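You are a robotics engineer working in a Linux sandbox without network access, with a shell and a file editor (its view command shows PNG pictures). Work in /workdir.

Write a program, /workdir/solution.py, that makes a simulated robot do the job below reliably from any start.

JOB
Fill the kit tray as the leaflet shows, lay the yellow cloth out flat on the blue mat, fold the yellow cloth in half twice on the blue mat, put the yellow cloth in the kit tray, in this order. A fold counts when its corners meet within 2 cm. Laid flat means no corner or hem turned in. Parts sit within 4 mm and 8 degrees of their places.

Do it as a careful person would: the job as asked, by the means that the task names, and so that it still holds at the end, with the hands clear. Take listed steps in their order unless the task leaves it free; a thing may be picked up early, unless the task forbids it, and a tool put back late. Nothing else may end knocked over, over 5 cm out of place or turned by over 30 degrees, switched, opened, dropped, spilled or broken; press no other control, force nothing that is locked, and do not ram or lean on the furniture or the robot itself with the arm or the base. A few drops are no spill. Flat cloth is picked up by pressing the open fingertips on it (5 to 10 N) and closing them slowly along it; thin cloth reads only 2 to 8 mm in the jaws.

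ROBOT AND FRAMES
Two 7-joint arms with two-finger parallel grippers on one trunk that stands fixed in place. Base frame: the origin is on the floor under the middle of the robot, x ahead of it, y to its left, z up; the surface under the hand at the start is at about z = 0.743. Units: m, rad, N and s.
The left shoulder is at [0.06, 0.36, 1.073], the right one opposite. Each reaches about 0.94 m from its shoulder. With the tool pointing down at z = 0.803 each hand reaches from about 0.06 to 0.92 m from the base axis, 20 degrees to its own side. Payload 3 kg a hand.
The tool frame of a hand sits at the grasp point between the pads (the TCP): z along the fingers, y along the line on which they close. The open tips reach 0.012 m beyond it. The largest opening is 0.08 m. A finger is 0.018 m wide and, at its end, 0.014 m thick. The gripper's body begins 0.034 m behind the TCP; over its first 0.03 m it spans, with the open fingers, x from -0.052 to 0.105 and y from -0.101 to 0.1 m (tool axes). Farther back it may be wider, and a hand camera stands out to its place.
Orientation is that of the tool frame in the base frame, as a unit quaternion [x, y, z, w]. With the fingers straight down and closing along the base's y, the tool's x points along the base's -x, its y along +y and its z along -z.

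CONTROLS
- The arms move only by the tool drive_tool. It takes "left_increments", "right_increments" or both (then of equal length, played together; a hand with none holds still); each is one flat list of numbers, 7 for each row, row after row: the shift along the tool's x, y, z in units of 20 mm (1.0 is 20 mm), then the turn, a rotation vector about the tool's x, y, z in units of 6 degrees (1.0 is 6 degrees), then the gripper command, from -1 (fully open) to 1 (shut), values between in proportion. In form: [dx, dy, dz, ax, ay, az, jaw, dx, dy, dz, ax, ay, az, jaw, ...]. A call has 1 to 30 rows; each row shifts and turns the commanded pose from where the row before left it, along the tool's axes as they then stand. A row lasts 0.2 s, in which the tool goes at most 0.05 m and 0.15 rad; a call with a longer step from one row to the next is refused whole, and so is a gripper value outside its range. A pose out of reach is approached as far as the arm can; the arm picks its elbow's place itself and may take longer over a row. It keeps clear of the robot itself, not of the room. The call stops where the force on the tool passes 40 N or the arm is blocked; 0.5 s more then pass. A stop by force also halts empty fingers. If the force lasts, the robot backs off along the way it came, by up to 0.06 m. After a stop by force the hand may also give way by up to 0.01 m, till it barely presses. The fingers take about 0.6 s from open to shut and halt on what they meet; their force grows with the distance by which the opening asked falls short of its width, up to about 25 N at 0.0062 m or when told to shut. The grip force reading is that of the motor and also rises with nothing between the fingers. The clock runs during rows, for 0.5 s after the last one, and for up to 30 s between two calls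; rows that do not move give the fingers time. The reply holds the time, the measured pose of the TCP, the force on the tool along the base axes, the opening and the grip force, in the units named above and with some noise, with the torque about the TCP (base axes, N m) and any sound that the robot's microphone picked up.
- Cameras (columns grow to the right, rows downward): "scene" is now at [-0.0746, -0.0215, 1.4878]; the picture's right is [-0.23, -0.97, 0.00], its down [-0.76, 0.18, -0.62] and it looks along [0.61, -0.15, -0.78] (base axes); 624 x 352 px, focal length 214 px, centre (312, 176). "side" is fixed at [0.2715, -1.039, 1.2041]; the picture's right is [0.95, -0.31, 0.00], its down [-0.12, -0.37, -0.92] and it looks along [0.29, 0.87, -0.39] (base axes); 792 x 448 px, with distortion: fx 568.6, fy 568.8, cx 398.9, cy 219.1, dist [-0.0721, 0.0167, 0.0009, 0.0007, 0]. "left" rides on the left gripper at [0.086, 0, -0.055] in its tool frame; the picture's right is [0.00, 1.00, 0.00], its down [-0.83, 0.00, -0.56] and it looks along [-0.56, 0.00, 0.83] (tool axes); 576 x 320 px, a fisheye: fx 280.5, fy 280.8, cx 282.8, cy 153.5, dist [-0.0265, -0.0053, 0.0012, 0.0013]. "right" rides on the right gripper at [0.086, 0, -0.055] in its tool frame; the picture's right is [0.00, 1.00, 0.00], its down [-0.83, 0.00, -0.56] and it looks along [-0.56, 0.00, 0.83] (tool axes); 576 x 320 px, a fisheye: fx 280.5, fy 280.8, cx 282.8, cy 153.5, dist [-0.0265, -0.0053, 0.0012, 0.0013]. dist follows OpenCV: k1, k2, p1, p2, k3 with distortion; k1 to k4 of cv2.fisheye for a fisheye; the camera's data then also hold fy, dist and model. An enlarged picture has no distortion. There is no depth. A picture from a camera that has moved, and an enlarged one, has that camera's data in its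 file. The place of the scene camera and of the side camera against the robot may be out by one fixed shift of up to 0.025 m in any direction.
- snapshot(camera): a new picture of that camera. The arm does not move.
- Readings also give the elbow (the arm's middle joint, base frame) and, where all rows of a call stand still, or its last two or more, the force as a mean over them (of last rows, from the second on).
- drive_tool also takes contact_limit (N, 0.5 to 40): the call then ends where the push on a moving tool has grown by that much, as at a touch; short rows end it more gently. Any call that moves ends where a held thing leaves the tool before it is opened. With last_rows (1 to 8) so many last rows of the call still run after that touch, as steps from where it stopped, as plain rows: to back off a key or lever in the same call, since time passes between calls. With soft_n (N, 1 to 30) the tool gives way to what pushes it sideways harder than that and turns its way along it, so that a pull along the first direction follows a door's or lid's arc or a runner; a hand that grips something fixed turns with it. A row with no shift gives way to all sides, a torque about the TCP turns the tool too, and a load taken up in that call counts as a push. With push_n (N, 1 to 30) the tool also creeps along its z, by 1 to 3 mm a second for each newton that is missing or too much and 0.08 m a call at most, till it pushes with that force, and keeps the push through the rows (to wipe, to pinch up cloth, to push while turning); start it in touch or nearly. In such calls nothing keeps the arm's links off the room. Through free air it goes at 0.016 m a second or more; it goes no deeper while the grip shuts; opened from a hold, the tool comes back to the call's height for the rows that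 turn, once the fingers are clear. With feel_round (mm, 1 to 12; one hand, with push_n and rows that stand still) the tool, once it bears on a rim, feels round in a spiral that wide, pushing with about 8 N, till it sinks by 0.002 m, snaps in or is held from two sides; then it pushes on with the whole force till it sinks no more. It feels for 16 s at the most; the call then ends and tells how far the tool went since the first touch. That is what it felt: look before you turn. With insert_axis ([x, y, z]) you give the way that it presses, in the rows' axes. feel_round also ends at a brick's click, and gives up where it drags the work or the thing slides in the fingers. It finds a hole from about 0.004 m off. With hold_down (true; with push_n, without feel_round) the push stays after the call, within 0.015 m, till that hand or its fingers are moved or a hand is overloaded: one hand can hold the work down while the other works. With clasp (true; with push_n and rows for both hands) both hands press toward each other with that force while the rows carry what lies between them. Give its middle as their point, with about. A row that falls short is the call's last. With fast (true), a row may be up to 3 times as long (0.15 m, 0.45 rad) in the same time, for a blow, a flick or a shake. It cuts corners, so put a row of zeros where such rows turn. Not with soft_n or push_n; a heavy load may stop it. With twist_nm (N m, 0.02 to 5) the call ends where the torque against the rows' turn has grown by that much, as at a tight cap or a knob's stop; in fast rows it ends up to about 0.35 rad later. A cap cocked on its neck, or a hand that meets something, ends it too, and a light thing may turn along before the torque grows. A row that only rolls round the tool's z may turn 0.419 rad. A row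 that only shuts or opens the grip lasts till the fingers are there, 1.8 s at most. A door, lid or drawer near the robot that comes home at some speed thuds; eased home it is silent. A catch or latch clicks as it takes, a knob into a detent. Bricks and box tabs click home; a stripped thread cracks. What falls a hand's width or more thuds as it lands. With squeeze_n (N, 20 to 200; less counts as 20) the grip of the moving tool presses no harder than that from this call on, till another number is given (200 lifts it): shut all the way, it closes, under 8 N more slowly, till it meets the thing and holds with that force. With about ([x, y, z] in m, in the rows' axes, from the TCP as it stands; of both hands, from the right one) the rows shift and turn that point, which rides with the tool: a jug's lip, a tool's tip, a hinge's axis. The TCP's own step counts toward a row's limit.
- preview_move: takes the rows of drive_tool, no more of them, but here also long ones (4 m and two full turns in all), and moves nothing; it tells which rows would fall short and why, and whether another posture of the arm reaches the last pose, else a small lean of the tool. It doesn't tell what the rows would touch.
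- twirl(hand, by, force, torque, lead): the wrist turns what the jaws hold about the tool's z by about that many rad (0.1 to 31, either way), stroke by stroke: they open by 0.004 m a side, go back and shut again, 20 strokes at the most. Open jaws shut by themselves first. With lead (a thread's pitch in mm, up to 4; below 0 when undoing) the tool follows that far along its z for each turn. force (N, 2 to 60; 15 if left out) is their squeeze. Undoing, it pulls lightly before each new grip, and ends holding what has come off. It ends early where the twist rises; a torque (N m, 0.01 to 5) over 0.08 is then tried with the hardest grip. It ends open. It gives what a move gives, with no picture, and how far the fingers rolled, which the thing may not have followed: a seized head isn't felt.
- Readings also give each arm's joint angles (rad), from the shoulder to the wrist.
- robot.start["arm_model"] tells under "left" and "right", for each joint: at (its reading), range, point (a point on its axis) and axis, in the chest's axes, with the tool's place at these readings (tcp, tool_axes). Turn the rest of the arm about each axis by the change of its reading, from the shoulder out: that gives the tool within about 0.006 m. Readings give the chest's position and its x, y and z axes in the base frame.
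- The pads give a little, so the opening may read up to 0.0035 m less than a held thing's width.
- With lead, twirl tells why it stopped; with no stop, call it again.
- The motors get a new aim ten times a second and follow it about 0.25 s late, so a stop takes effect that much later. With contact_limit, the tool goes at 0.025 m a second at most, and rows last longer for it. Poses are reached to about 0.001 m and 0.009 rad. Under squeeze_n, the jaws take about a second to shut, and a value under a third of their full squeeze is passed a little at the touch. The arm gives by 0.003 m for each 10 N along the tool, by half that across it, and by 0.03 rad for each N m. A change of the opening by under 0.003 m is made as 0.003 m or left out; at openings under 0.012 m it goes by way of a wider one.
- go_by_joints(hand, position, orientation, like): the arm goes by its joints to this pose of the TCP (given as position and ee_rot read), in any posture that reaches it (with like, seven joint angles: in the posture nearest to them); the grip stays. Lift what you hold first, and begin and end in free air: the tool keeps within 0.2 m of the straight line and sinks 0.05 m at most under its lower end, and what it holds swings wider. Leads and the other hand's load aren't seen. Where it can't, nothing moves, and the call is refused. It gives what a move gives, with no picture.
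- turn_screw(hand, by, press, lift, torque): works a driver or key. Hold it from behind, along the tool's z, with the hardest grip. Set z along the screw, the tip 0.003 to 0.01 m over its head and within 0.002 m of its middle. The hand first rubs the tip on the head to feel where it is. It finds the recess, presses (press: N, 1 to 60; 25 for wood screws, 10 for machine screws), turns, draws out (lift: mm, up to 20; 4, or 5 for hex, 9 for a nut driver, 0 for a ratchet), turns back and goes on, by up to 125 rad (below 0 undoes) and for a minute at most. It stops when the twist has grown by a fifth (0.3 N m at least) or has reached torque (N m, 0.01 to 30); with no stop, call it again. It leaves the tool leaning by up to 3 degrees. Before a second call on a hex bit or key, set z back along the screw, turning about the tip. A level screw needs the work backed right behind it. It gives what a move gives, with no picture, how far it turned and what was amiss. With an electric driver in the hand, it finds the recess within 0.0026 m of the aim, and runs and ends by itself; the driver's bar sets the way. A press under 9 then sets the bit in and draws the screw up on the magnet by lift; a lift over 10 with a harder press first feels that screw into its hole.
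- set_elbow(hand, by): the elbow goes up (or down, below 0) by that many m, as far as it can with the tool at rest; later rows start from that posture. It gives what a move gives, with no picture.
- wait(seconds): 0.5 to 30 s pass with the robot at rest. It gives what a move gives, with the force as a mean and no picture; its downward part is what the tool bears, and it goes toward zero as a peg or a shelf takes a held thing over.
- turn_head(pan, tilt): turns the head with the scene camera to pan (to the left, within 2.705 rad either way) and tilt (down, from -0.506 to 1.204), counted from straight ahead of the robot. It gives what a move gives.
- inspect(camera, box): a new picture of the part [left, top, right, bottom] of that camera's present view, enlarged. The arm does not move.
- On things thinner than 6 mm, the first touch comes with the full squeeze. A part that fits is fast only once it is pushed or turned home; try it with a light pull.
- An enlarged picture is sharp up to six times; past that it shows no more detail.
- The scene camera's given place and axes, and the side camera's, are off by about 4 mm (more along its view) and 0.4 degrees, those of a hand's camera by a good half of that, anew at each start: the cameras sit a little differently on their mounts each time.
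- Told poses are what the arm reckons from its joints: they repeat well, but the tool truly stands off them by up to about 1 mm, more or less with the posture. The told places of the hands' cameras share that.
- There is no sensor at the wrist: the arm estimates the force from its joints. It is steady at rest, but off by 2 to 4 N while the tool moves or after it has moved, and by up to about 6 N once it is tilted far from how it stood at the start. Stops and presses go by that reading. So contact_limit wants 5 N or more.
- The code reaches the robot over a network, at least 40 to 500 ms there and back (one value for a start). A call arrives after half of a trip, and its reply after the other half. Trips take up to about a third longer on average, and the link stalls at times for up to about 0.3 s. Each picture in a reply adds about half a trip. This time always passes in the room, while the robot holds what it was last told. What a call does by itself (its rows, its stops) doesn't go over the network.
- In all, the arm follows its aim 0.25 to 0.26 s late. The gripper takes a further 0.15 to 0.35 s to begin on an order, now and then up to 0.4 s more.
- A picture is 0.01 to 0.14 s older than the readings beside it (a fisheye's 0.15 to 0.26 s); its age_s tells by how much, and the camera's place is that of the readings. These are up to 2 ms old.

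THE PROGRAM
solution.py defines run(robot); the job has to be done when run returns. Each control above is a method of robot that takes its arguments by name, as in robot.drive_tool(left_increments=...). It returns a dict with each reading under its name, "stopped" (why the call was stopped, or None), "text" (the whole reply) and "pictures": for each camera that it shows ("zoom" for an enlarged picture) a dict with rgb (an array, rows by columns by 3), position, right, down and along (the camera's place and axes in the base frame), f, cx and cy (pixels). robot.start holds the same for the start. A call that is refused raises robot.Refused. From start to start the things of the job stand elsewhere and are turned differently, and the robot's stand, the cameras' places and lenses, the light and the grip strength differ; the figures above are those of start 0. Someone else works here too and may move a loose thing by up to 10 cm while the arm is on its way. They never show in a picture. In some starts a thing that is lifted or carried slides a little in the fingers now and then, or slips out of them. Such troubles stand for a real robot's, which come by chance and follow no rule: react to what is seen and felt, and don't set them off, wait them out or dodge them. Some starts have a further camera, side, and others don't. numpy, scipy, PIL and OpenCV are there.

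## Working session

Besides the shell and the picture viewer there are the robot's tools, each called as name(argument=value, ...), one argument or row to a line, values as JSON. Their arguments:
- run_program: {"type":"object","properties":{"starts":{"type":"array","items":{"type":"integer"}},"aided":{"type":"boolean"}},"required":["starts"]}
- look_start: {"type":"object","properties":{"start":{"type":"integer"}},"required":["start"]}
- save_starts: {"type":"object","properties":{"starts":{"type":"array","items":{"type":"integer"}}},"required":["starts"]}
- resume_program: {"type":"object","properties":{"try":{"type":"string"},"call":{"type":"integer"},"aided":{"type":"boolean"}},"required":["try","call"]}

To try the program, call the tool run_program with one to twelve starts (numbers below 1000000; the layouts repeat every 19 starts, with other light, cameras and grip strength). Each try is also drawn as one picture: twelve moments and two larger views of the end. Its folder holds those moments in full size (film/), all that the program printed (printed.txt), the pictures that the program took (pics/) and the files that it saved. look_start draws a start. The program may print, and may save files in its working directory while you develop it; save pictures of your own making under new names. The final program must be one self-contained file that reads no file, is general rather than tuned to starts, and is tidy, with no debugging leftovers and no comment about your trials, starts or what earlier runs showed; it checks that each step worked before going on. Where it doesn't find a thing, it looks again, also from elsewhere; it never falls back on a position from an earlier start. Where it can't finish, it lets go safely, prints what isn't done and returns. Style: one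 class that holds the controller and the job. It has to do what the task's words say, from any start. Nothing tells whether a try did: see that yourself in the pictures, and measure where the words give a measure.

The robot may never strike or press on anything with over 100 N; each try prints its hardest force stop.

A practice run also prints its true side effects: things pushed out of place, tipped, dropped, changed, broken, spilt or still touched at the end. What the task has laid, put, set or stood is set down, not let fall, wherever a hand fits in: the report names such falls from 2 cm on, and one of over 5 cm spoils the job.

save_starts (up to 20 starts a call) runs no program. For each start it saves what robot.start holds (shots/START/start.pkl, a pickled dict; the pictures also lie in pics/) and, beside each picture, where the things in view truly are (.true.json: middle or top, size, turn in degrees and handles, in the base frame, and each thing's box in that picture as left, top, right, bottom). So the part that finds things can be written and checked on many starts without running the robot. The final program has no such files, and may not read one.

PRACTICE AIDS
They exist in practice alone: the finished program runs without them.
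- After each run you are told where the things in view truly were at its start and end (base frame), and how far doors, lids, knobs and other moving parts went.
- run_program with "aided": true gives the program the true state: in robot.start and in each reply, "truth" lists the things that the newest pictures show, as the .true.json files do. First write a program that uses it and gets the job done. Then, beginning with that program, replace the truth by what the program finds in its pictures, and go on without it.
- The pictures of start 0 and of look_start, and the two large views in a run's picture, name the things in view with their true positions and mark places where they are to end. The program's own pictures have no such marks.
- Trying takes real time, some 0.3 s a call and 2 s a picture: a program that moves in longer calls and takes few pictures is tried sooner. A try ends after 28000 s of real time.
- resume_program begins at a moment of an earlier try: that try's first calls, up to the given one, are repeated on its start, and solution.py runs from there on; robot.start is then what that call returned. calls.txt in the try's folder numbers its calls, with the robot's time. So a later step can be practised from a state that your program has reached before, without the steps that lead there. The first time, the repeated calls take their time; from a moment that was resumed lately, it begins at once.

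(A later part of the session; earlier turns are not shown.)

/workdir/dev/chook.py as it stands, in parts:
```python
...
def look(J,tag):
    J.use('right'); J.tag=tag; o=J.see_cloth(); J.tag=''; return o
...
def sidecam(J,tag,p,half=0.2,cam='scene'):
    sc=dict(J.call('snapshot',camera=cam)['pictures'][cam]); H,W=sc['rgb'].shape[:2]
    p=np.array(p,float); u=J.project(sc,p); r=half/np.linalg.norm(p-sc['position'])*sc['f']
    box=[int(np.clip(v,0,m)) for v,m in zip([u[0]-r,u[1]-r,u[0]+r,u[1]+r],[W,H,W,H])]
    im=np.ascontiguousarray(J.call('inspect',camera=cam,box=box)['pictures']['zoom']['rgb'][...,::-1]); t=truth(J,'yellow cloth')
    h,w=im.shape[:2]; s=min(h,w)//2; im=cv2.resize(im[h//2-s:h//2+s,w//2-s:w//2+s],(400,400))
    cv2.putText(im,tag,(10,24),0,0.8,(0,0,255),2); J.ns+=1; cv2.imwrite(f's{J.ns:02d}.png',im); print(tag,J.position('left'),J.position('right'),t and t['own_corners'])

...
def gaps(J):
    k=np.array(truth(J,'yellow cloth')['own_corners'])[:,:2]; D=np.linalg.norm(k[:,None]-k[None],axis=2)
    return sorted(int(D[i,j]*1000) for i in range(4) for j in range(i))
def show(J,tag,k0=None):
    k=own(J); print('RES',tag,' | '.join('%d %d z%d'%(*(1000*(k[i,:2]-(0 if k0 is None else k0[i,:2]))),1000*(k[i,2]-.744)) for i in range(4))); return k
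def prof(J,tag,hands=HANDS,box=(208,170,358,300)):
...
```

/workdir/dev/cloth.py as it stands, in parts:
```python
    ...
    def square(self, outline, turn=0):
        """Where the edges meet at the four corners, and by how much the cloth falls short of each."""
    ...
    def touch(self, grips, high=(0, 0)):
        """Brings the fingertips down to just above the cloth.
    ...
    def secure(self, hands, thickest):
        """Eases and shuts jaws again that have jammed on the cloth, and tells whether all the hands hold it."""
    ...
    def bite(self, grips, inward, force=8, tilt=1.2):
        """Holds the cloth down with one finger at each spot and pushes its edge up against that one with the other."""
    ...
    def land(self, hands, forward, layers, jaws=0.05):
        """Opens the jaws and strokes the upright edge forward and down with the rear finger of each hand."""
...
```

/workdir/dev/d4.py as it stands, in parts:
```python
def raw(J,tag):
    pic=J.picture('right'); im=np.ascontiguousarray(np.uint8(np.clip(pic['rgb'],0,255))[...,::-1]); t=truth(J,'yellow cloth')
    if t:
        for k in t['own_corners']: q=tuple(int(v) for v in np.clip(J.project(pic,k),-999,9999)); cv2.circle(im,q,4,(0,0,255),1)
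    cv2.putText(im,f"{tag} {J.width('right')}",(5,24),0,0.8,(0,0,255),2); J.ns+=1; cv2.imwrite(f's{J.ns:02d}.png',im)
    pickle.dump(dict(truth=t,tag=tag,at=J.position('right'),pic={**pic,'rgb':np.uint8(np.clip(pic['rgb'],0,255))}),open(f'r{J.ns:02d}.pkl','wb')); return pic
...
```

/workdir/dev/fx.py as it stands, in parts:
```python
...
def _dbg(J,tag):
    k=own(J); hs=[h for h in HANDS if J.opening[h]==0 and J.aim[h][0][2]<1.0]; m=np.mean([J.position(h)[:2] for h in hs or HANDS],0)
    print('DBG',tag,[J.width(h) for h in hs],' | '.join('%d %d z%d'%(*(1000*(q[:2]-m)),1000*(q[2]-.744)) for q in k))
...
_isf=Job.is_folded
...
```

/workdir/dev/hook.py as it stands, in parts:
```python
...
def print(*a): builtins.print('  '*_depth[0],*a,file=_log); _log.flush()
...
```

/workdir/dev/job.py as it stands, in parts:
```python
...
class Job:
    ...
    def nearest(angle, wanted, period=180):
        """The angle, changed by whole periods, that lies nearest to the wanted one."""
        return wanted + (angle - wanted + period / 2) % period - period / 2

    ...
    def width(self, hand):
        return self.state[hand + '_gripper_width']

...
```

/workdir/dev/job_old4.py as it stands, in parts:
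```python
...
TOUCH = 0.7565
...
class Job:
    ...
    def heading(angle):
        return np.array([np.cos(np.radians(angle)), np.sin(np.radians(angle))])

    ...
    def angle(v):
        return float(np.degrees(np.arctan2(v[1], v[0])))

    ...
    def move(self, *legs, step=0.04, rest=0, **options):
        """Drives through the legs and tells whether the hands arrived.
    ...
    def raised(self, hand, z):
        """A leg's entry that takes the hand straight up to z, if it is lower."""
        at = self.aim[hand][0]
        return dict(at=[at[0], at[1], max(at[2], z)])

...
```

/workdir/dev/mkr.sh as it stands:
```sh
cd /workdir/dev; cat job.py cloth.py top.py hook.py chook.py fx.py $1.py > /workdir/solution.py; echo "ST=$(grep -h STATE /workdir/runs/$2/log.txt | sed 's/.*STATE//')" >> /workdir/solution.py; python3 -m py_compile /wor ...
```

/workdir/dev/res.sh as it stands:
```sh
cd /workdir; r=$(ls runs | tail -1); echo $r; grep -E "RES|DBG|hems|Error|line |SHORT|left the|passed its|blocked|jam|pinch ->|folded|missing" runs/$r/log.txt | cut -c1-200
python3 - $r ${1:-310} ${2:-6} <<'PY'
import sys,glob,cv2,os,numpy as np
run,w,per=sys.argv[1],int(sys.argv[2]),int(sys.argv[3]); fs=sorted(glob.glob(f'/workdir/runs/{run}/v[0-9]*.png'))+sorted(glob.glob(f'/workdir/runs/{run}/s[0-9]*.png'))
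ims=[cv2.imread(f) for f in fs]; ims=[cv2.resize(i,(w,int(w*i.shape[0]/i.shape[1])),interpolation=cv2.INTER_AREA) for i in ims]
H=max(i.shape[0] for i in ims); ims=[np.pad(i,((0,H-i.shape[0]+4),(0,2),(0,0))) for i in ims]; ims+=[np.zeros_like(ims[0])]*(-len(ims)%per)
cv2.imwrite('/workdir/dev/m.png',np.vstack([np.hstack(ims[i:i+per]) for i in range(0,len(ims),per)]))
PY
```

```bash
cd /workdir; sed -n 326,342p dev/cloth.py; sed -n 295,356p dev/job.py; cat dev/hook.py dev/d5.py dev/d2.py; cat dev/st.py
```

```text
        return True

    def hem_grips(self, outline, side):
        """Grips a little way in from the ends of the right (0), left (2) or near (3) side, and the way into the cloth."""
        ends = np.roll(self.corners(outline), -side)[:2]
        inward = self.heading(self.angle(outline[ends[1]] - outline[ends[0]]) + 90)
        spots = [outline[(i + way * 12) % len(outline)] + BITE * inward for i, way in zip(ends, (1, -1))]
        return self.across(*spots[::1 if side == 2 else -1], BITE + 0.013), inward

    def best_hem(self, outline):
        """The side that is most like a whole hem with both its corners, and within reach; None if there is none."""
        scores = {}
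        for side, bonus in ((3, 0.015), (0, 0.005), (2, -0.01)):
            first, last = np.roll(self.corners(outline), -side)[:2]
            edge = np.roll(outline, -first, axis=0)[:(last - first) % len(outline) + 1] - outline[first]
            length, bow = np.linalg.norm(edge[-1]), np.abs(edge @ self.heading(self.angle(edge[-1]) + 90)).max()
            grips = self.hem_grips(outline, side)[0]
        vivid = self.tint(picture['rgb'], colour) * np.clip(np.ptp(picture['rgb'], axis=2) / 90, 0, 1.2)
        vivid, grey = (self.plan(picture, grid, floor + FUSE_RADIUS, layer)
                       for layer in (vivid, self.tint(picture['rgb'], 'grey')))
        offsets = self.grid((0, 0), 0.036, cell)
        scores = []
        for direction in range(0, 360, 10):
            along, across = offsets @ self.heading(direction), np.abs(offsets @ self.heading(direction + 90))

            def mean(layer, start, end, inner, outer):
                kernel = np.float32((along > start) & (along < end) & (across >= inner) & (across < outer))
                return cv2.filter2D(layer, -1, kernel / kernel.sum())

            body = np.minimum(mean(vivid, -0.02, -0.008, 0, 0.01), mean(vivid, -0.002, 0.014, 0, 0.008))
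            outside = (mean(vivid, -0.02, 0.01, 0.012, 0.018) + mean(vivid, -0.03, -0.021, 0, 0.011)
                       + mean(vivid, 0.015, 0.026, 0.008, 0.014)) / 3
            ends = (mean(grey, -0.025, -0.02, 0, 0.01) + mean(grey, 0.02, 0.025, 0, 0.004)) / 2
            scores.append((0.6 * (body - outside) + 0.8 * ends * np.minimum(2 * body, 1)) * free)
        direction = int(np.argmax([score.max() for score in scores]))
        return *self.peak(scores[direction], grid), 10 * direction

    def tape_score(self, picture, grid, floor):
        cell = grid[1, 0, 0] - grid[0, 0, 0]
        top = self.plan(picture, grid, floor + TAPE_HEIGHT, self.tint(picture['rgb'], TAPE))
        return (self.ring_mean(top, cell, 0.021, TAPE_RADIUS) - self.ring_mean(top, cell, 0.013, 0.020)
                - 0.3 * self.ring_mean(top, cell, TAPE_RADIUS, 0.034))

    def part_score(self, picture, colour, grid, floor):
        if colour == TAPE:
            return self.tape_score(picture, grid, floor)
        return self.fuse_score(picture, colour, grid, floor)

    def seat_score(self, picture, colour, grid):
        """How well the ring of this colour, or for the tape the post, fits the picture at each cell."""
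        cell = grid[1, 0, 0] - grid[0, 0, 0]
        bright = picture['rgb'].max(axis=2) / 130
        if colour == TAPE:
            top = self.plan(picture, grid, POST, self.tint(picture['rgb'], 'grey') * bright)
            return self.ring_mean(top, cell, 0.009, 0.013) - self.ring_mean(top, cell, 0.013, 0.017)
        ring = self.plan(picture, grid, RACK, self.tint(picture['rgb'], colour) * bright)
        return (self.ring_mean(ring, cell, 0.012, 0.0165) - 0.5 * self.ring_mean(ring, cell, 0.008, 0.012)
                - 0.5 * self.ring_mean(ring, cell, 0.0165, 0.021))

    @staticmethod
    def steepest(hand, spot, near, far):
        """The pitch that has the camera look down on the spot as steeply as the arm's reach allows."""
        return float(np.interp(np.linalg.norm(spot[:2] - SHOULDER[hand]), [near, far], [-30, -4]))

    def overview(self, hand, spot, box=None, distance=0.47):
        """A picture from high above the spot."""
        view = self.viewpoint([*spot, TABLE], distance, 0, self.steepest(hand, spot, 1.07 - distance, 0.82))
        self.travel(hand, dict(view, jaws=0.08))
        self.move({hand: view})
        picture = self.picture(hand, box)
        if not self.balanced[hand]:
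            self.balance(hand, picture)
        return picture

    def close_look(self, hand, point, yaw, pitch, **jaws):
        """An enlarged picture of the point from near by."""
        view = dict(self.viewpoint(point, CLOSE, yaw, pitch), **jaws)
        legs = [{hand: self.raised(hand, 0.85)}]
        if abs(yaw - self.aim[hand][1][0]) > 45 and min(pitch, self.aim[hand][1][1]) < -10:


import builtins, functools, traceback, pickle, time as _time
_log=open('log.txt','w'); _depth=[0]
def print(*a): builtins.print('  '*_depth[0],*a,file=_log); _log.flush()
def _f(v):
    if isinstance(v,np.ndarray): return str(np.round(v,4).tolist()) if v.size<14 else f'arr{v.shape}'
    if isinstance(v,(float,np.floating)): return '%.4g'%v
    if isinstance(v,dict): return 'pic' if 'rgb' in v else '{'+','.join(f'{k}:{_f(x)}' for k,x in v.items())+'}'
    if isinstance(v,(list,tuple)): return '('+','.join(_f(x) for x in v)+')' if len(v)<12 else f'list{len(v)}'
    return 'fn' if callable(v) else str(v)
def trace(*names):
    for n in names:
        raw=Job.__dict__[n]; static=isinstance(raw,staticmethod); f=raw.__func__ if static else raw
        def w(self,*a,_f0=f,_n=n,_s=static,**k):
            print(f'{_n}',*map(_f,a),f"t={self.state['time']:.0f} c={self.ncall}"); _depth[0]+=1
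            try: r=_f0(*a,**k) if _s else _f0(self,*a,**k)
            finally: _depth[0]-=1
            if r is not None: print(f' {_n} ->',_f(r))
            return r
        setattr(Job,n,w)
Job.ncall=0
_call=Job.call
def call(self,name,**k):
    r=_call(self,name,**k); self.ncall+=name!='preview_move'
    if name not in('snapshot','inspect') and (r.get('stopped') or 'push_n' in k or 'contact_limit' in k):
        hs=[h for h in HANDS if h+'_increments' in k]
        print('~',self.ncall,{a:b for a,b in k.items() if 'incr' not in a},(r['stopped'] or '')[:75],*[f"{h[0]}{r[h+'_position']} F{r[h+'_contact_force']} w{r[h+'_gripper_width']}" for h in hs])
        if 'feel_round' in k: print(r['text'][:400])
    return r
Job.call=call
_move=Job.move
def move(self,*l,**k):
    r=_move(self,*l,**k)
    if not r and not self.state['stopped']: print('SHORT',_f(l[-1]),self.state['left_position'],self.state['right_position'])
    return r
Job.move=move
_peak=Job.peak
def peak(s,g):
    r=_peak(s,g); print('peak',_f(r)); return r
Job.peak=staticmethod(peak)
def truth(J,name,key=None):
    tr=J.state.get('truth') or []
    for t in (tr['things'] if isinstance(tr,dict) else tr):
        if t['name'].startswith(name) and (key is None or key in t): return t
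def run(robot):
    J=Job(robot); t0=_time.time()
    try: dev(J)
    except Exception: _depth[0]=0; print(traceback.format_exc()); builtins.print('EXC',traceback.format_exc()[-200:])
    print('end t',J.state['time'],'calls',J.ncall,'real',round(_time.time()-t0))
trace('unfold','turn_over','smooth','unroll','first_fold','second_fold','stow','fetch','advance','check_kit')
_pc=Job.pack_cloth
def pack_cloth(J):
    J.t0=J.state['time']; print('RES start t',int(J.t0),'c',J.ncall)
    print('STATE',dict(mat=J.mat.tolist(),shift=J.camera_shift['right'].tolist(),gain=J.gain['right'].tolist(),tray=J.tray.tolist(),turn=J.tray_turn,seats={k:v.tolist() for k,v in J.seats.items()}))
    _fl=J.flatness
    def fl(o):
        if J.state['time']>J.t0+CAP and J.share(o)<0.8 or J.state['time']>J.t0+CAP+150: raise LookupError('time')
        return _fl(o)
    J.flatness=fl; _pc(J); print('RES done t',int(J.state['time']))
Job.pack_cloth=pack_cloth
def dev(J): J.work()
CAP=700
trace('unfold','turn_over','smooth','unroll','first_fold','second_fold','stow','fetch','advance','check_kit')
def dev(J):
    clear_parts(J); J.t0=J.state['time']; print('RES start t',int(J.t0),'c',J.ncall)
    _fl=J.flatness
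    def fl(o):
        if J.state['time']>J.t0+CAP and J.share(o)<0.8 or J.state['time']>J.t0+CAP+150: raise LookupError('time')
        return _fl(o)
    J.flatness=fl
    try:
        while True: print('RES done' if J.fold_and_stow(J.lay_flat()) else 'RES redo')
    except LookupError as e: print('Not done',e)
CAP=750
def rp(J,tag): prof(J,f"{tag} {J.width('right')}",['right'],(208,150,358,300))
def carry(J,spot,ahead,yaw,fwd=0.065,h=0.05):
    forward=J.heading(J.tray_turn-90); end=J.tray+CLOTH_PLACE*J.heading(J.tray_turn)+fwd*forward; y1=yaw+J.tray_turn-90-ahead
    R=lambda p,z,**k:{'right':dict(at=[*p,TOUCH+z],**k)}
    J.move(R(spot,0.17),R(end-0.29*forward,0.17,yaw=y1),step=0.03) if 0 else None
    # curve from the spot to the rim
    p1=spot+0.05*J.heading(ahead); p3=end-0.18*forward; p2=p3-0.06*forward
    legs=[]
    for t in np.linspace(0,1,7)[1:]:
        p=(1-t)**3*spot+3*t*(1-t)**2*p1+3*t*t*(1-t)*p2+t**3*p3; legs.append(R(p,0.03+(h-0.03)*min(2*t,1),yaw=yaw+t*(y1-yaw)))
    J.move(*legs,step=0.02); _dbg(J,'rim'); sidecam(J,'rim',J.position('right')-[0,-0.04,0.04],0.16)
    J.move(R(end-0.04*forward,h),R(end,0.012),step=0.02); _dbg(J,'in'); sidecam(J,'in',J.position('right')-[0,-0.04,0.0],0.16)
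    J.move(R(end,0.005))
def finish(J):
    J.move({'right':J.raised('right',0.9)},step=0.03); o=J.see_cloth(offset=J.tray-J.mat+[CLOTH_PLACE,0]); _isf(J,o,3); print('RES f3',gaps(J),J.in_tray(o)); show(J,'end')
def begin(J):
    restore(J,ST); o=look(J,'a'); nr,fr,fl,nl=J.square(o,STRIP_TURN)[0]; return fr,fl,J.angle(fl-fr)-90
def perp(J,inset,span,force,at=0.5):
    fr,fl,ahead=begin(J); spot=fr+at*(fl-fr)-inset*J.heading(ahead); yaw=ahead+180
    J.travel('right',dict(at=[*spot,0.9],yaw=yaw,pitch=0,jaws=span)); J.aim['right']=(J.aim['right'][0],(J.nearest(J.aim['right'][1][0],yaw,360),*J.aim['right'][1][1:]),J.aim['right'][2])
    J.touch({'right':(spot,yaw,span)}); rp(J,'touch'); J.gather(['right'],force); rp(J,'shut')
    for z in (0.006,0.03): J.move({'right':J.raised('right',TOUCH+z)},step=0.004); rp(J,f'z{z}'); _dbg(J,f'z{z}')
    carry(J,spot,ahead,yaw)
    J.move({'right': {}, 'rows': 4}, {'right': dict(jaws=span+0.012), 'rows': 7}, rest=3, push_n=5); finish(J)
def deep(J,depth,jaws,force,tilt,at=0.5):
    fr,fl,ahead=begin(J); inward=-J.heading(ahead); spot=fr+at*(fl-fr)+depth*inward; yaw=ahead+90
    J.touch({'right':(spot-inward*jaws/2,yaw,jaws)},inward*tilt/TILT); rp(J,'touch')
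    leg=lambda rows,behind,opening:{'right':dict(at=[*spot-behind*jaws*inward,J.aim['right'][0][2]],jaws=opening*jaws),'rows':rows}
    J.move(leg(5,0.5,1),leg(2,0.5,0.8),leg(3,0.35,0.5),leg(2,0.25,0.5),rest=2,push_n=force); rp(J,'half'); _dbg(J,'half')
    J.move(leg(2,0.25,0.3),leg(3,0.1,0),leg(2,0.05,0),rest=5,push_n=force); rp(J,'shut'); _dbg(J,'shut')
    for z in (0.008,0.03): J.move({'right':dict(J.raised('right',TOUCH+z),roll=0)},step=0.004); rp(J,f'z{z}'); _dbg(J,f'z{z}')
    carry(J,J.aim['right'][0][:2],ahead,yaw,0.075-depth+0.004,0.055)
    J.land(['right'],J.heading(J.tray_turn-90),4,0.06); finish(J)
```

View /workdir/dev/m.png

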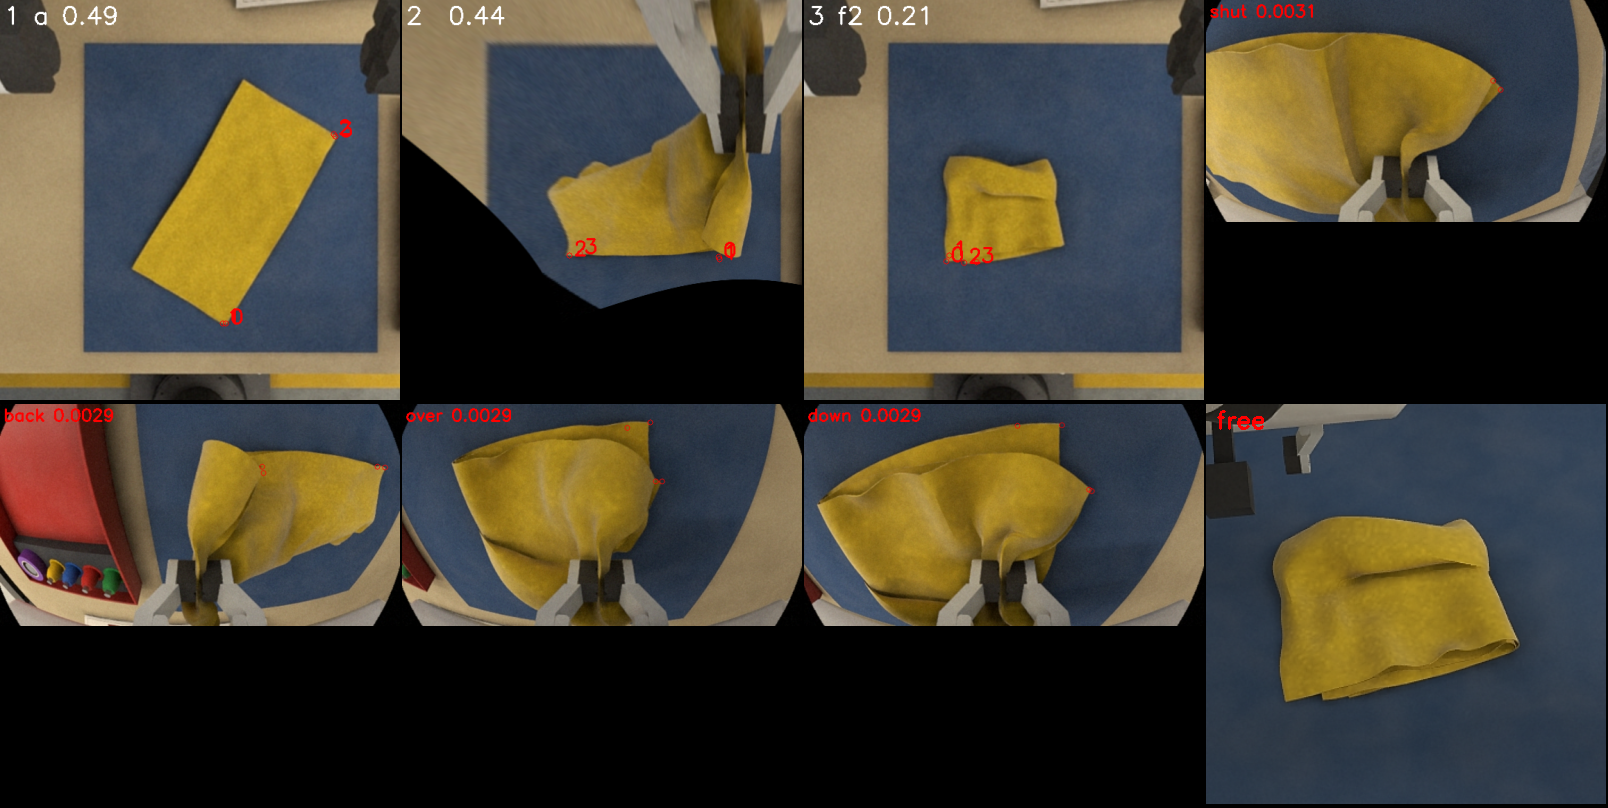

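```bash
cd /workdir; grep -n "def fold\b\|def fold(" -A60 dev/cloth_old4.py | head -130; ls runs | tail -70 | tr '\n' ' '
```

```text
429:    def fold(self, number):
430-        for _ in range(3):
431-            outline = self.find_cloth()
432-            if self.is_folded(outline, number):
433-                return True
434-            if not self.is_folded(outline, number - 1):
435-                return False
436-            (self.first_fold, self.second_fold)[number - 1](outline)
437-            self.put_down()
438-        return False
439-
440-    def unpinch(self):
441-        """Presses the pleat between the jaws down and draws it flat again."""
442-        self.move({'right': dict(at=[*self.aim['right'][0][:2], TOUCH + 0.005])}, step=0.01)
443-        self.move({'right': {}, 'rows': 5}, {'right': dict(jaws=0.08), 'rows': 8}, rest=5, push_n=5)
444-        self.move({'right': self.raised('right', 0.85)}, step=0.02)
445-
446-    def stow(self, outline):
447-        """Pinches all four layers at their open end and lays the folded cloth in the free part of the tray."""
448-        near_right, far_right, far_left, near_left = points = self.square(outline)[0]
449-        ahead = self.unit(far_right + far_left - near_right - near_left)
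450-        spot = near_right + 0.033 * ahead + 0.064 * self.heading(self.angle(ahead) + 90)
451-        if not self.touch({'right': (spot, self.angle(ahead))}, 0.08):
452-            return
453-        self.move({'right': {}, 'rows': 6}, {'right': dict(jaws=0.0), 'rows': 8}, rest=10, push_n=14)
454-        self.move({'right': self.raised('right', 0.81)}, step=0.01, rest=1)
455-        self.debug('lifted')
456-        along = self.heading(self.tray_turn)
457-        place = self.tray + (CLOTH_PLACE - 0.042) * along - 0.011 * self.heading(self.tray_turn + 90)
458-        legs = [{'right': dict(at=[*place + x * along, z], yaw=self.tray_turn)} for x, z in INTO_TRAY]
459-        self.move({'right': self.raised('right', INTO_TRAY[0][1])}, dict(legs[0], step=0.025), step=0.015, rest=2)
460-        self.debug('hang')
461-        self.move(*legs[1:], step=0.012)
462-        self.debug('down')
463-        self.unpinch()
464-
465-    def pack_cloth(self):
466-        for _ in range(6):
467-            self.lay_flat()
468-            if self.fold(1) and self.fold(2) and self.stow():
469-                return
470-        raise LookupError('the cloth did not stay folded')
048_start28 048_start30 048_start32 048_start33 048_start34 048_start35 048_start36 049_start9 050_start9 051_start32 052_start32 053_start32 054_start32 055_start32 056_start32 057_start32 058_start32 059_start32 060_start32 061_start32 062_start32 063_start32 064_start32 065_start32 066_start32 067_start32 068_start32 069_start32 070_start32 071_start32 072_start32 073_start32 074_start32 075_start32 076_start33 077_start32 078_start32 079_start32 080_start32 081_start32 082_start32 083_start32 084_start32 085_start32 086_start32 087_start32 088_start32 089_start32 090_start32 091_start32 092_start32 093_start32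 094_start32 095_start32 096_start38 096_start39 096_start40 096_start41 096_start42 096_start43 096_start44 096_start45 096_start46 096_start47 096_start48 096_start49 097_start32 098_start32 099_start32 100_start32 
```

```bash
cd /workdir; sed -n 345,428p dev/cloth_old4.py; for r in $(seq 51 75); do d=runs/0${r}_start32; echo "$r: $(grep -hE 'RES' $d/log.txt | cut -c1-110 | tr '\n' ';' | cut -c1-330)"; done
```

```text
                      self.pair(middle, wide, z, direction), step=0.005, push_n=6)
        self.move({hand: self.raised(hand, 0.83) for hand in HANDS})

    def on_mat(self, outline):
        return bool(np.all(np.abs(outline - self.mat) < np.array(MAT_SIDES) / 2))

    def is_flat(self, outline):
        points, missing = self.square(outline)
        sides = self.sides(outline[self.corners(outline)])
        print('missing', np.round(missing * 1000), 'sides', np.round(self.sides(points) * 1000), np.round(sides * 1000))
        return self.on_mat(outline) and self.share(outline) > 0.89 and missing.max() < 0.01 and sides.min() > 0.276

    def has_near_hem(self, outline):
        right, left = outline[self.corners(outline)[::3]]
        return (self.share(outline) > 0.62 and 0.22 < np.linalg.norm(left - right) < 0.33
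                and abs(self.angle(left - right) - 90) < 40 and self.clear('right', right) and self.clear('left', left))

    def lay_flat(self):
        tried, turns = set(), 0
        for _ in range(40):
            outline = self.find_cloth()
            if self.is_flat(outline):
                return
            points, missing = self.square(outline)
            nearly = self.on_mat(outline) and self.share(outline) > 0.84 and self.sides(points).min() > 0.262
            turned_in = [k for k in range(4) if missing[k] >= 0.01]
            to_do = [('corner', k) for k in turned_in] if turned_in else [('hem', -1), ('hem', 1)]
            to_do = [step for step in to_do if nearly and step not in tried]
            if to_do:
                tried.add(to_do[0])
                (self.unroll if turned_in else self.smooth)(outline, to_do[0][1])
                continue
            tried.clear()
            if self.has_near_hem(outline) and (nearly or turns < 3):
                turns += 1
                self.turn_over(outline)
            elif self.clear('left', outline).mean() > 0.25:
                turns = 0
                self.unfold(outline)
            else:
                self.fetch(outline)
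            self.put_down()
        raise LookupError('the cloth could not be laid flat')

    # ------------------------------------------------------------------ folding and stowing

    def is_folded(self, outline, folds):
        """Whether the outline is that of the cloth after so many folds with corners that meet."""
        if folds == 0:
            return self.is_flat(outline)
        width, length = sorted(cv2.minAreaRect(np.float32(outline))[1])
        full = self.share(outline) * SIDE ** 2 / (width * length)
        print('folded', folds, round(width, 4), round(length, 4), round(full, 3), np.round(self.square(outline)[1] * 1000), np.round(self.sides(self.square(outline)[0]) * 1000))
        return 0.135 < width < 0.162 and full > 0.88 and (0.275 < length < 0.312 if folds == 1 else length < 0.165)

    def fold_over(self, grips, targets, layers):
        """Takes the cloth by a hem at the grips, carries it over in an arc and lays it down at the targets."""
        forward = self.unit(sum(targets[hand] - grips[hand][0] for hand in grips))
        if not self.bite(grips, forward):
            return
        legs = [{hand: dict(at=[*spot + share * (targets[hand] - spot),
                                TOUCH + 0.004 * layers + rise * np.linalg.norm(targets[hand] - spot)], roll=0)
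                 for hand, (spot, _) in grips.items()} for share, rise in ARC]
        if self.move(*legs, step=0.02, rest=1) and self.holds_cloth(*grips):
            self.land(forward, THICKNESS[layers])

    def first_fold(self, outline):
        """Lays the far hem on the near one with both hands."""
        near_right, far_right, far_left, near_left = self.square(outline)[0]
        along, back = self.unit(far_left - far_right), self.unit(near_right + near_left - far_right - far_left)
        right, left = far_right + 0.02 * along + BITE * back, far_left - 0.02 * along + BITE * back
        middle = (near_right + near_left) / 2 - HEM[1] * back
        apart = np.linalg.norm(left - right)
        half = self.unit(near_left - near_right) * np.clip(np.linalg.norm(near_left - near_right) - 0.038, apart, apart + 0.012) / 2
        self.fold_over(self.across(right, left), {'right': middle - half, 'left': middle + half}, 1)

    def second_fold(self, outline):
        """Lays the far end of the strip on the near one, with the right hand at its open side."""
        near_right, far_right, far_left, near_left = self.square(outline)[0]
        back = self.unit(near_right + near_left - far_right - far_left)
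        along, ahead = self.unit(far_left - far_right), self.unit(near_left - near_right)
        grip, target = far_right + 0.026 * along + BITE * back, near_right + 0.015 * ahead - HEM[2] * back
        self.fold_over(self.across(grip, grip + 0.112 * along), {'right': target, 'left': target + 0.112 * ahead}, 2)

51:  RES F1 before -38 20 z7 | -33 -19 z0 | 36 25 z0 | 35 -25 z0; RES [0.0022, 0.0019]; RES    free 29 17 z1 | 25 -18 z12 | 36 29 z0 | 37 -22 z0; RES True [12, 14, 276, 280, 289, 292] 46;
52:  RES F1 before -36 21 z7 | -32 -18 z0 | 26 19 z0 | 26 -19 z0; RES    bitten 0 -4 z22 | -2 -16 z2 | 17 24 z0 | 25 -14 z0; RES    down 1 -5 z26 | 1 -16 z3 | 23 21 z0 | 28 -13 z0; RES    free 33 22 z0 | 30 -14 z12 | 24 24 z0 | 28 -12 z0; RES True [2, 9, 287, 288, 289, 291] 14; RES F2 before -35 17 z0 | -32 25 z0 | 25 17 z0 | 26 19 
53:  RES start 388 65 z0 | 386 66 z12 | 402 -222 z0 | 411 -224 z0; RES [2, 9, 287, 288, 289, 291]; RES True [1, 9, 288, 288, 290, 290] 12;
54:  RES F2 before -36 14 z0 | -33 23 z0 | 25 14 z0 | 25 16 z12; RES [0.0108, 0.005]; RES    down 0 5 z7 | 1 18 z34 | 29 16 z0 | 28 19 z12; RES    free 29 9 z16 | 30 27 z14 | 29 23 z0 | 28 30 z7; RES True [4, 4, 7, 14, 17, 21] 24;
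55:  RES F2 before -35 14 z0 | -33 23 z0 | 25 11 z0 | 25 13 z12; RES    bitten -4 5 z0 | -10 20 z24 | 20 9 z0 | 19 10 z12; RES    down 1 0 z5 | 1 18 z31 | 34 16 z0 | 34 19 z11; RES    free 31 2 z12 | 40 24 z13 | 35 15 z0 | 36 22 z5; RES True [4, 7, 9, 13, 20, 23] 15; RES call 17; RES pinched 391 -163 z0 | 391 -150 z44 | 386 -157 z53
56:  RES start 376 -144 z0 | 376 -151 z5 | 372 -153 z13 | 379 -131 z12; RES pressed 377 -148 z-1 | 376 -157 z0 | 373 -161 z1 | 376 -140 z1; RES free 377 -149 z0 | 376 -156 z4 | 373 -160 z10 | 378 -140 z11; RES [5, 7, 9, 11, 16, 20] 9; RES pinched 390 -145 z0 | 390 -151 z5 | 394 -159 z10 | 403 -137 z10; RES hang 441 -252 z10 | 427 -2
57:  RES start 376 -144 z0 | 376 -151 z5 | 372 -153 z13 | 379 -131 z12; RES w 0.0026; RES bitten 380 -138 z0 | 387 -117 z30 | 374 -111 z34 | 379 -112 z21; RES hang 390 -300 z0 | 431 -210 z171 | 419 -202 z175 | 430 -192 z161; RES down 378 -356 z41 | 431 -444 z35 | 419 -436 z39 | 423 -440 z26; RES free 378 -357 z41 | 424 -472 z9 | 419
58:  RES w 0.0031; RES bitten 376 -123 z-1 | 380 -120 z15 | 379 -112 z27 | 377 -110 z20; RES hang 371 -262 z0 | 425 -221 z151 | 420 -194 z163 | 431 -188 z159; RES down 360 -330 z35 | 444 -459 z4 | 421 -445 z31 | 425 -438 z26; RES free 392 -363 z25 | 426 -461 z12 | 415 -450 z16 | 420 -447 z13; RES [5, 15, 15, 88, 89, 103] 20;
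59:  RES w 0.0492; RES bitten 380 -144 z-1 | 380 -151 z1 | 375 -151 z12 | 382 -129 z1; RES hang 377 -144 z0 | 376 -151 z5 | 373 -153 z13 | 382 -131 z11; RES down 377 -144 z0 | 376 -151 z5 | 373 -153 z13 | 382 -131 z11; RES free 377 -144 z0 | 376 -151 z5 | 373 -153 z13 | 382 -131 z11; RES [3, 7, 9, 13, 20, 23] 18;
60:  RES w 0.0072; RES bitten 378 -170 z0 | 378 -177 z6 | 375 -179 z14 | 386 -155 z16; RES hang 499 -243 z0 | 512 -242 z1 | 518 -240 z0 | 526 -189 z27; RES down 514 -305 z16 | 548 -307 z20 | 550 -305 z32 | 541 -322 z15; RES free 514 -305 z15 | 548 -307 z20 | 550 -305 z32 | 542 -323 z14; RES [2, 17, 19, 33, 34, 36] 22;
61:  RES slid 376 -144 z0 | 376 -151 z5 | 372 -153 z13 | 379 -131 z14; RES [4, 7, 9, 13, 20, 23] 13; RES w 0.0041; RES bitten 403 -136 z19 | 405 -138 z25 | 403 -135 z41 | 387 -121 z29; RES down 430 -356 z1 | 430 -479 z1 | 435 -502 z2 | 425 -479 z22; RES free 430 -356 z1 | 428 -479 z1 | 420 -501 z7 | 420 -481 z8; RES [8, 20, 23, 123,
62:  RES call 9; RES slid 554 -59 z0 | 555 -54 z7 | 559 -50 z13 | 519 -85 z29; RES [5, 5, 10, 43, 47, 53] 13; RES w 0.0115; RES bitten 561 -60 z0 | 562 -55 z5 | 565 -48 z10 | 523 -79 z29; RES down 555 -327 z1 | 561 -336 z11 | 567 -345 z11 | 554 -364 z21; RES free 554 -330 z1 | 560 -340 z11 | 566 -349 z11 | 554 -367 z22; RES [10, 11,
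63:  RES w 0.0034; RES bitten 378 -142 z0 | 378 -138 z14 | 375 -139 z20 | 383 -113 z13; RES w 0.0026; RES hang 382 -143 z0 | 382 -138 z15 | 369 -76 z23 | 401 -114 z75; RES down 457 -286 z18 | 450 -280 z36 | 425 -445 z9 | 468 -463 z22; RES free 463 -300 z7 | 456 -283 z15 | 418 -411 z2 | 450 -451 z10; RES [18, 51, 119, 133, 151, 168] 
64:  RES w 0.0041; RES bitten 371 -113 z0 | 369 -115 z11 | 362 -100 z15 | 373 -94 z4; RES w 0.0041; RES hang 368 -88 z90 | 367 -99 z96 | 355 -98 z114 | 375 -97 z127; RES down 429 -459 z1 | 416 -456 z12 | 403 -438 z18 | 419 -434 z7; RES free 436 -499 z1 | 423 -499 z9 | 411 -493 z15 | 421 -479 z8; RES [13, 13, 17, 20, 25, 25] 22;
65:  RES F2 before -35 14 z0 | -33 23 z0 | 25 11 z0 | 25 13 z12; RES    pressed -39 8 z0 | -35 19 z3 | 24 10 z0 | 24 12 z12; RES    bitright[0.0094] -5 6 z0 | -9 18 z22 | 21 11 z0 | 20 13 z12; RES    bitleft[0.0022] -4 6 z0 | -10 17 z21 | 18 6 z0 | 18 7 z12; RES    down -39 -17 z12 | -4 20 z27 | 19 7 z0 | 18 13 z8; RES    free -23 -
66:  RES F2 before -35 14 z0 | -33 23 z0 | 38 10 z0 | 38 12 z12; RES    pressed -38 10 z-1 | -35 20 z0 | 38 10 z0 | 38 12 z12; RES    bitleft[0.0019, 0.0062] -27 8 z1 | 2 18 z0 | 36 5 z0 | 36 7 z12; RES    down -122 -97 z0 | -11 19 z1 | 40 7 z0 | 38 11 z10; RES    free -103 -100 z0 | 23 18 z13 | 45 5 z0 | 48 12 z4; RES False [7, 25,
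67:  RES F2 before -45 23 z0 | -43 32 z0 | 37 23 z0 | 37 25 z12; RES    pressed -50 16 z0 | -46 27 z0 | 36 22 z0 | 36 24 z12; RES    bitleft[0.0029, 0.0086] -6 9 z2 | 0 21 z16 | 32 20 z0 | 32 22 z12; RES    down 2 8 z13 | 2 21 z18 | 40 24 z0 | 40 27 z12; RES    free 32 13 z19 | 53 28 z16 | 50 23 z0 | 51 32 z3; RES True [5, 5, 8, 20,
68:  RES F2 before -45 41 z0 | -43 50 z0 | 38 41 z0 | 38 43 z12; RES    pressed -48 40 z0 | -46 49 z0 | 38 41 z0 | 38 43 z12; RES    bitright[0.0034] -23 25 z2 | -22 24 z26 | 33 41 z0 | 33 43 z12; RES    down -17 25 z18 | 0 34 z37 | 38 42 z0 | 37 46 z12; RES    free 38 34 z12 | 51 40 z17 | 38 42 z0 | 37 45 z12; RES True [3, 8, 11, 1
69:  RES before -44 -44 z0 | -45 -46 z12 | 34 -51 z0 | 36 -42 z0; RES bit 0.0101 -26 -30 z11 | 0 -18 z27 | 31 -52 z0 | 35 -42 z0; RES down -161 -88 z0 | 6 -25 z28 | 32 -53 z0 | 35 -42 z0; RES free -155 -90 z0 | 52 -17 z0 | 31 -56 z0 | 37 -42 z0; RES False [14, 29, 43, 190, 199, 220] 25;
70:  RES before -44 -52 z0 | -45 -54 z12 | 34 -58 z0 | 37 -49 z0; RES bit 0.0082 -27 -31 z18 | -6 -26 z33 | 30 -60 z0 | 35 -50 z0; RES down -22 -40 z4 | -16 -28 z40 | 36 -59 z0 | 40 -50 z0; RES free 58 -42 z12 | 69 -45 z0 | 35 -60 z0 | 40 -50 z0; RES False [11, 11, 20, 29, 29, 37] 25;
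71:  RES F2 before -39 21 z0 | -37 30 z0 | 31 21 z0 | 31 23 z12; RES    bit[0.0024, 0.0024] -1 16 z0 | -1 29 z26 | 27 20 z0 | 28 23 z12; RES    down 0 17 z6 | 2 30 z32 | 29 28 z0 | 28 30 z12; RES    free 29 9 z17 | 33 27 z12 | 29 29 z0 | 30 34 z9; RES True [4, 5, 8, 18, 20, 25] 17;
72:  RES flat False [208, 267, 285, 271, 372, 356]; RES F1 before -36 19 z0 | -42 -19 z6 | 40 -12 z0 | 37 7 z0; RES    bitten 2 18 z1 | -5 -18 z2 | 42 -12 z0 | 36 3 z0; RES    down 1 17 z5 | 0 -17 z2 | 53 -12 z0 | 40 -1 z0; RES    free 20 20 z10 | 40 -11 z6 | 52 -9 z0 | 40 -1 z0; RES f1 False [9, 44] 23; RES F2 before -14 22 z0 | -4
73:  RES flat True [288, 292, 281, 292, 406, 409]; RES F1 before -39 21 z7 | -36 -18 z0 | 39 19 z0 | 39 -19 z0; RES    bitten 0 -3 z24 | -2 -18 z3 | 28 24 z0 | 38 -14 z0; RES    down 0 -4 z28 | 1 -16 z5 | 30 24 z0 | 40 -14 z0; RES    free 51 -13 z0 | 27 -15 z12 | 33 25 z0 | 40 -14 z0; RES f1 True [13, 42] 17; RES F2 before -39 15 z0
74:  RES flat 390 72 z0 | 678 88 z0 | 699 -192 z7 | 408 -219 z0; RES w [0.0019, 0.0019]; RES F pinched 412 73 z0 | 666 81 z0 | 660 -210 z5 | 431 -218 z0; RES up 536 76 z0 | 557 63 z1 | 579 -208 z22 | 556 -204 z1; RES down 466 66 z0 | 470 52 z0 | 539 -235 z0 | 491 -223 z0; RES free 469 54 z0 | 470 49 z0 | 541 -235 z0 | 525 -229 z3; R
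75:  RES spun 397 -135 z0 | 402 -135 z0 | 692 -137 z0 | 682 -150 z4; RES pinched [0.0034, 0.0034] 431 -140 z0 | 434 -139 z0 | 667 -135 z0 | 654 -147 z5; RES   up 501 -123 z31 | 502 -123 z32 | 511 -79 z8 | 516 -111 z34; RES   down 567 -135 z0 | 570 -133 z0 | 552 -86 z3 | 583 -115 z-1; RES slow 0 [3, 22, 25, 42, 50, 51] 17; RES   up 3
```

```bash
cd /workdir; grep -nE "^ARC|^HEM|^THICK|^STROKE|^BITE" dev/job_old4.py; cat >> dev/z.py <<'EOF'
def flip(J,o,turn,cells=2,hem=0.032,inset=0.5,force=14):
    nr,fr,fl,nl=J.square(o,turn)[0]; a=J.angle(fl+nl-fr-nr); d=-J.heading(a); mid=nl+inset*(fl-nl); E=nr+inset*(fr-nr); D=cells*0.01875
    J.bite({'right':(mid+(D+0.0015)*d,a-90,min(D+0.0145,0.08))},d,force,1.5); raw(J,'shut'); _dbg(J,'shut')
    R=lambda p,z,**k:{'right':dict(at=[*p,TOUCH+z],**k)}
    J.secure(['right'],0.0055); J.move({'right':dict(J.raised('right',TOUCH+0.01),roll=0)},step=0.004); here=J.aim['right'][0][:2]; _dbg(J,'lifted')
    T=E-hem*d; Lg=np.linalg.norm(T-here); arc=[R(here+(1-np.cos(b))/2*(T-here),0.008+0.33*Lg*np.sin(b)) for b in np.radians(np.arange(20,181,20))]
    J.move(*arc[:5],step=0.02,rest=1); _dbg(J,'top'); raw(J,'top')
    J.move(*arc[5:7],step=0.02,rest=1); _dbg(J,'over'); raw(J,'over')
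    J.move(*arc[7:],step=0.02,rest=1); _dbg(J,'down'); raw(J,'down')
    J.land(['right'],d,3); sidecam(J,'free',[*E-0.075*d,0.75],0.14); o=look(J,'f2'); _isf(J,o,2); print('RES f2',gaps(J)); show(J,'f2')
    return o
EOF
cp dev/z.py dev/d4.py; echo "def dev(J): restore(J,ST); flip(J,look(J,'a'),60)" >> dev/d4.py; sh dev/mkr.sh d4 048_start32
```

```text
30:BITE, HEM, TILT = 0.039, {1: 0.04, 2: 0.032}, 1.2
31:THICKNESS = {1: {'left': 0.0024, 'right': 0.0024}, 2: {'left': 0.011, 'right': 0.005}}
32:STROKE = ((0.005, 0), (0.02, 0.005), (0.032, 0.002))
33:ARC = ((0.09, 0.08), (0.25, 0.25), (0.5, 0.38), (0.8, 0.25), (0.96, 0.07), (1, 0.01))
```

resume_program(
  try="077_start32",
  call=239,
  aided=true,
)

```text
start 32: the program ran to its end; ended at 544 s after 32 calls; force stops 0; side effects: none; picture: runs/101_start32/film.png
truly, at the start (base frame, m): green service fuse middle [0.515, 0.286, 0.765], turned -145.0 degrees; red service fuse middle [0.492, 0.34, 0.765], turned 35.0 degrees; blue service fuse middle [0.385, 0.276, 0.765], turned 121.0 degrees; yellow service fuse middle [0.453, 0.168, 0.765], turned 53.0 degrees; purple tape roll middle [0.441, 0.429, 0.749], turned -129.0 degrees; yellow cloth middle [0.649, 0.293, 0.757], its own corners [[0.666, 0.39, 0.741], [0.646, 0.3, 0.741], [0.603, 0.157, 0.741], [0.578, 0.321, 0.742]], 26% lying open; blue mat top [0.56, -0.07, 0.743], turned -90.0 degrees; kit tray top [0.49, -0.415, 0.744], turned -90.0 degrees; service kit leaflet middle [0.933, -0.275, 0.873], turned -84.0 degrees; kit tray middle [0.53, -0.415, 0.76], turned -90.0 degrees
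truly, at the end (base frame, m): green service fuse middle [0.639, -0.328, 0.769], turned -118.0 degrees; red service fuse middle [0.639, -0.361, 0.769], turned 64.0 degrees; blue service fuse middle [0.64, -0.396, 0.769], turned 129.0 degrees; yellow service fuse middle [0.639, -0.429, 0.769], turned 70.0 degrees; purple tape roll middle [0.639, -0.486, 0.771], turned -102.0 degrees; yellow cloth middle [0.62, -0.112, 0.747], its own corners [[0.665, -0.211, 0.748], [0.642, -0.209, 0.744], [0.635, -0.201, 0.744], [0.632, -0.202, 0.745]], 28% lying open; blue mat top [0.56, -0.07, 0.743], turned -90.0 degrees; kit tray top [0.49, -0.415, 0.744], turned -90.0 degrees
```

```bash
cd /workdir; sh dev/res.sh 400 4
```

```text
101_start32
 pinch -> True [0.0077]
 DBG shut [0.0077] -42 -36 z35 | -60 -22 z0 | 175 -186 z0 | 173 -187 z2
 jam [0.0077]
 DBG lifted [0.0029] -49 -34 z3 | -58 -21 z0 | 173 -184 z0 | 170 -184 z3
 DBG top [0.0029] -42 -52 z73 | -50 -13 z50 | 60 -116 z0 | 56 -115 z3
 DBG over [0.0029] -43 -54 z53 | -51 -15 z25 | 2 -83 z0 | -1 -82 z3
 DBG down [0.0029] -19 -68 z14 | -56 -28 z8 | -18 -69 z0 | -21 -70 z2
 folded 2 0.1511 0.164 0.937 [ 2. 10. 10.  3.] [163. 149. 155. 147.]
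 RES f2 [3, 10, 12, 23, 31, 34]
 RES f2 665 -211 z4 | 642 -209 z0 | 635 -201 z0 | 632 -202 z1
```

View /workdir/dev/m.png

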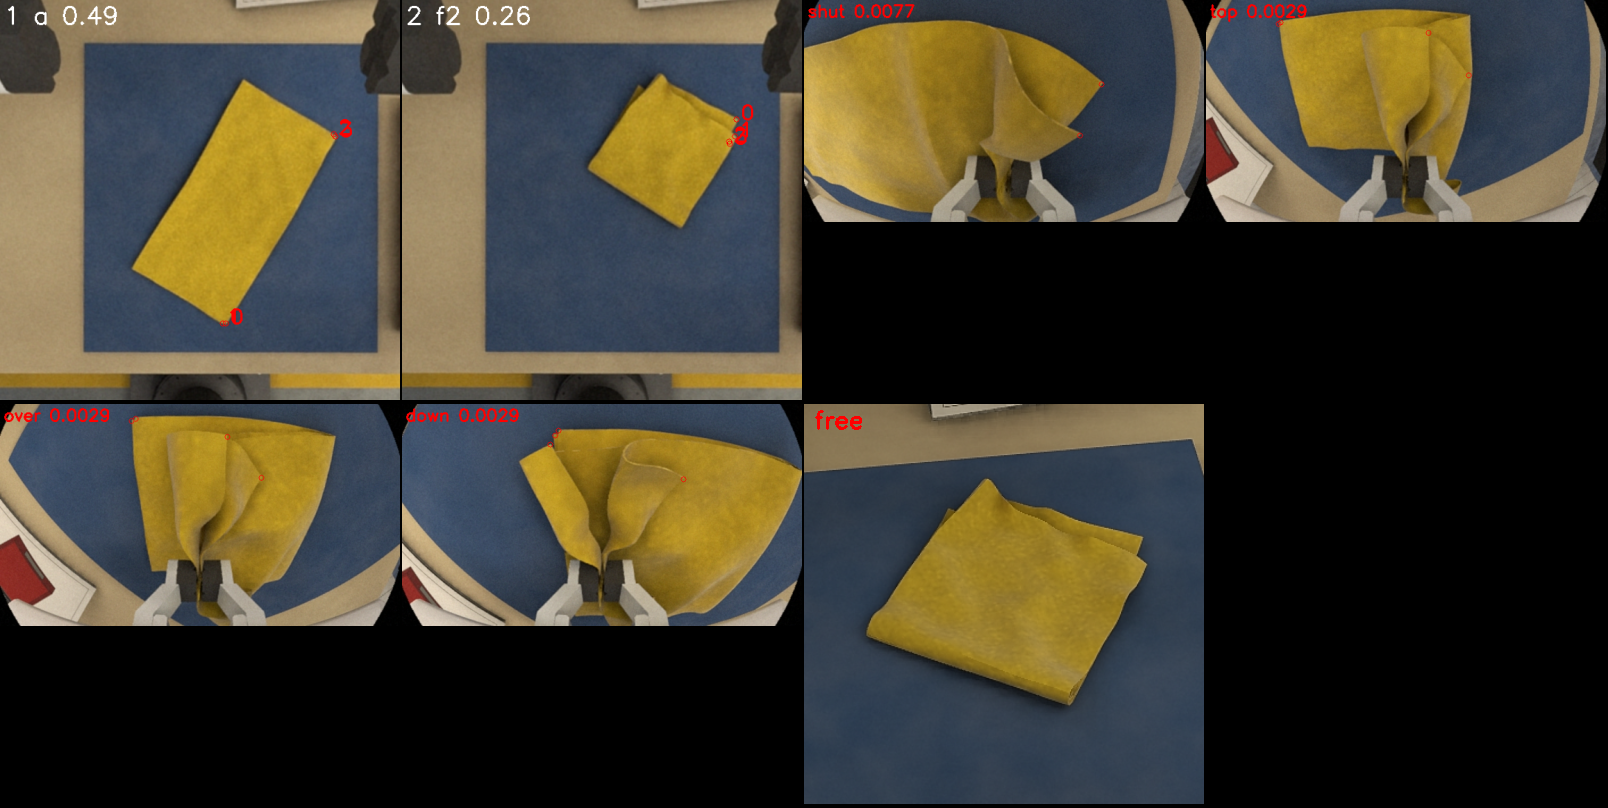

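```bash
cd /workdir; cat >> dev/z.py <<'EOF'
def rp(J,tag,box=(218,160,348,290)): prof(J,f"{tag} {J.width('right')}",['right'],box)
def slowbite(J,spot,inward,jaws,force,tilt,stages=(0.034,0.026,0.016,0.0)):
    yaw=J.nearest(J.angle(inward)+90,50); J.touch({'right':(spot-inward*jaws/2,yaw,jaws)},inward*tilt)
    leg=lambda w,rows:{'right':dict(at=[*spot-w/2*inward,J.aim['right'][0][2]],jaws=w),'rows':rows}
    J.move(leg(jaws,6),push_n=force); rp(J,'press')
    for w in stages:
        J.move(leg(w,2),rest=3,push_n=force); rp(J,f'{w}')
    J.move({'right':dict(J.raised('right',TOUCH+0.01),roll=0)},step=0.004); rp(J,'up'); _dbg(J,'lifted')
def bites(J):
    o=look(J,'a'); nr,fr,fl,nl=J.square(o,60)[0]; d=-J.heading(J.angle(fl+nl-fr-nr))
    slowbite(J,(fl+nl)/2+0.039*d,d,0.052,7,1.2); J.land(['right'],-d,2); o=look(J,'b'); show(J,'b')
    nr,fr,fl,nl=J.square(o,60)[0]; d=J.heading(J.angle(fl+nl-fr-nr))
    slowbite(J,(fr+nr)/2+0.056*d,d,0.068,7,1.2,(0.05,0.036,0.02,0)); J.land(['right'],-d,2); o=look(J,'c'); show(J,'c')
EOF
cp dev/z.py dev/d4.py; echo "def dev(J): restore(J,ST); bites(J)" >> dev/d4.py; sh dev/mkr.sh d4 048_start32
```

```text
(no output)
```

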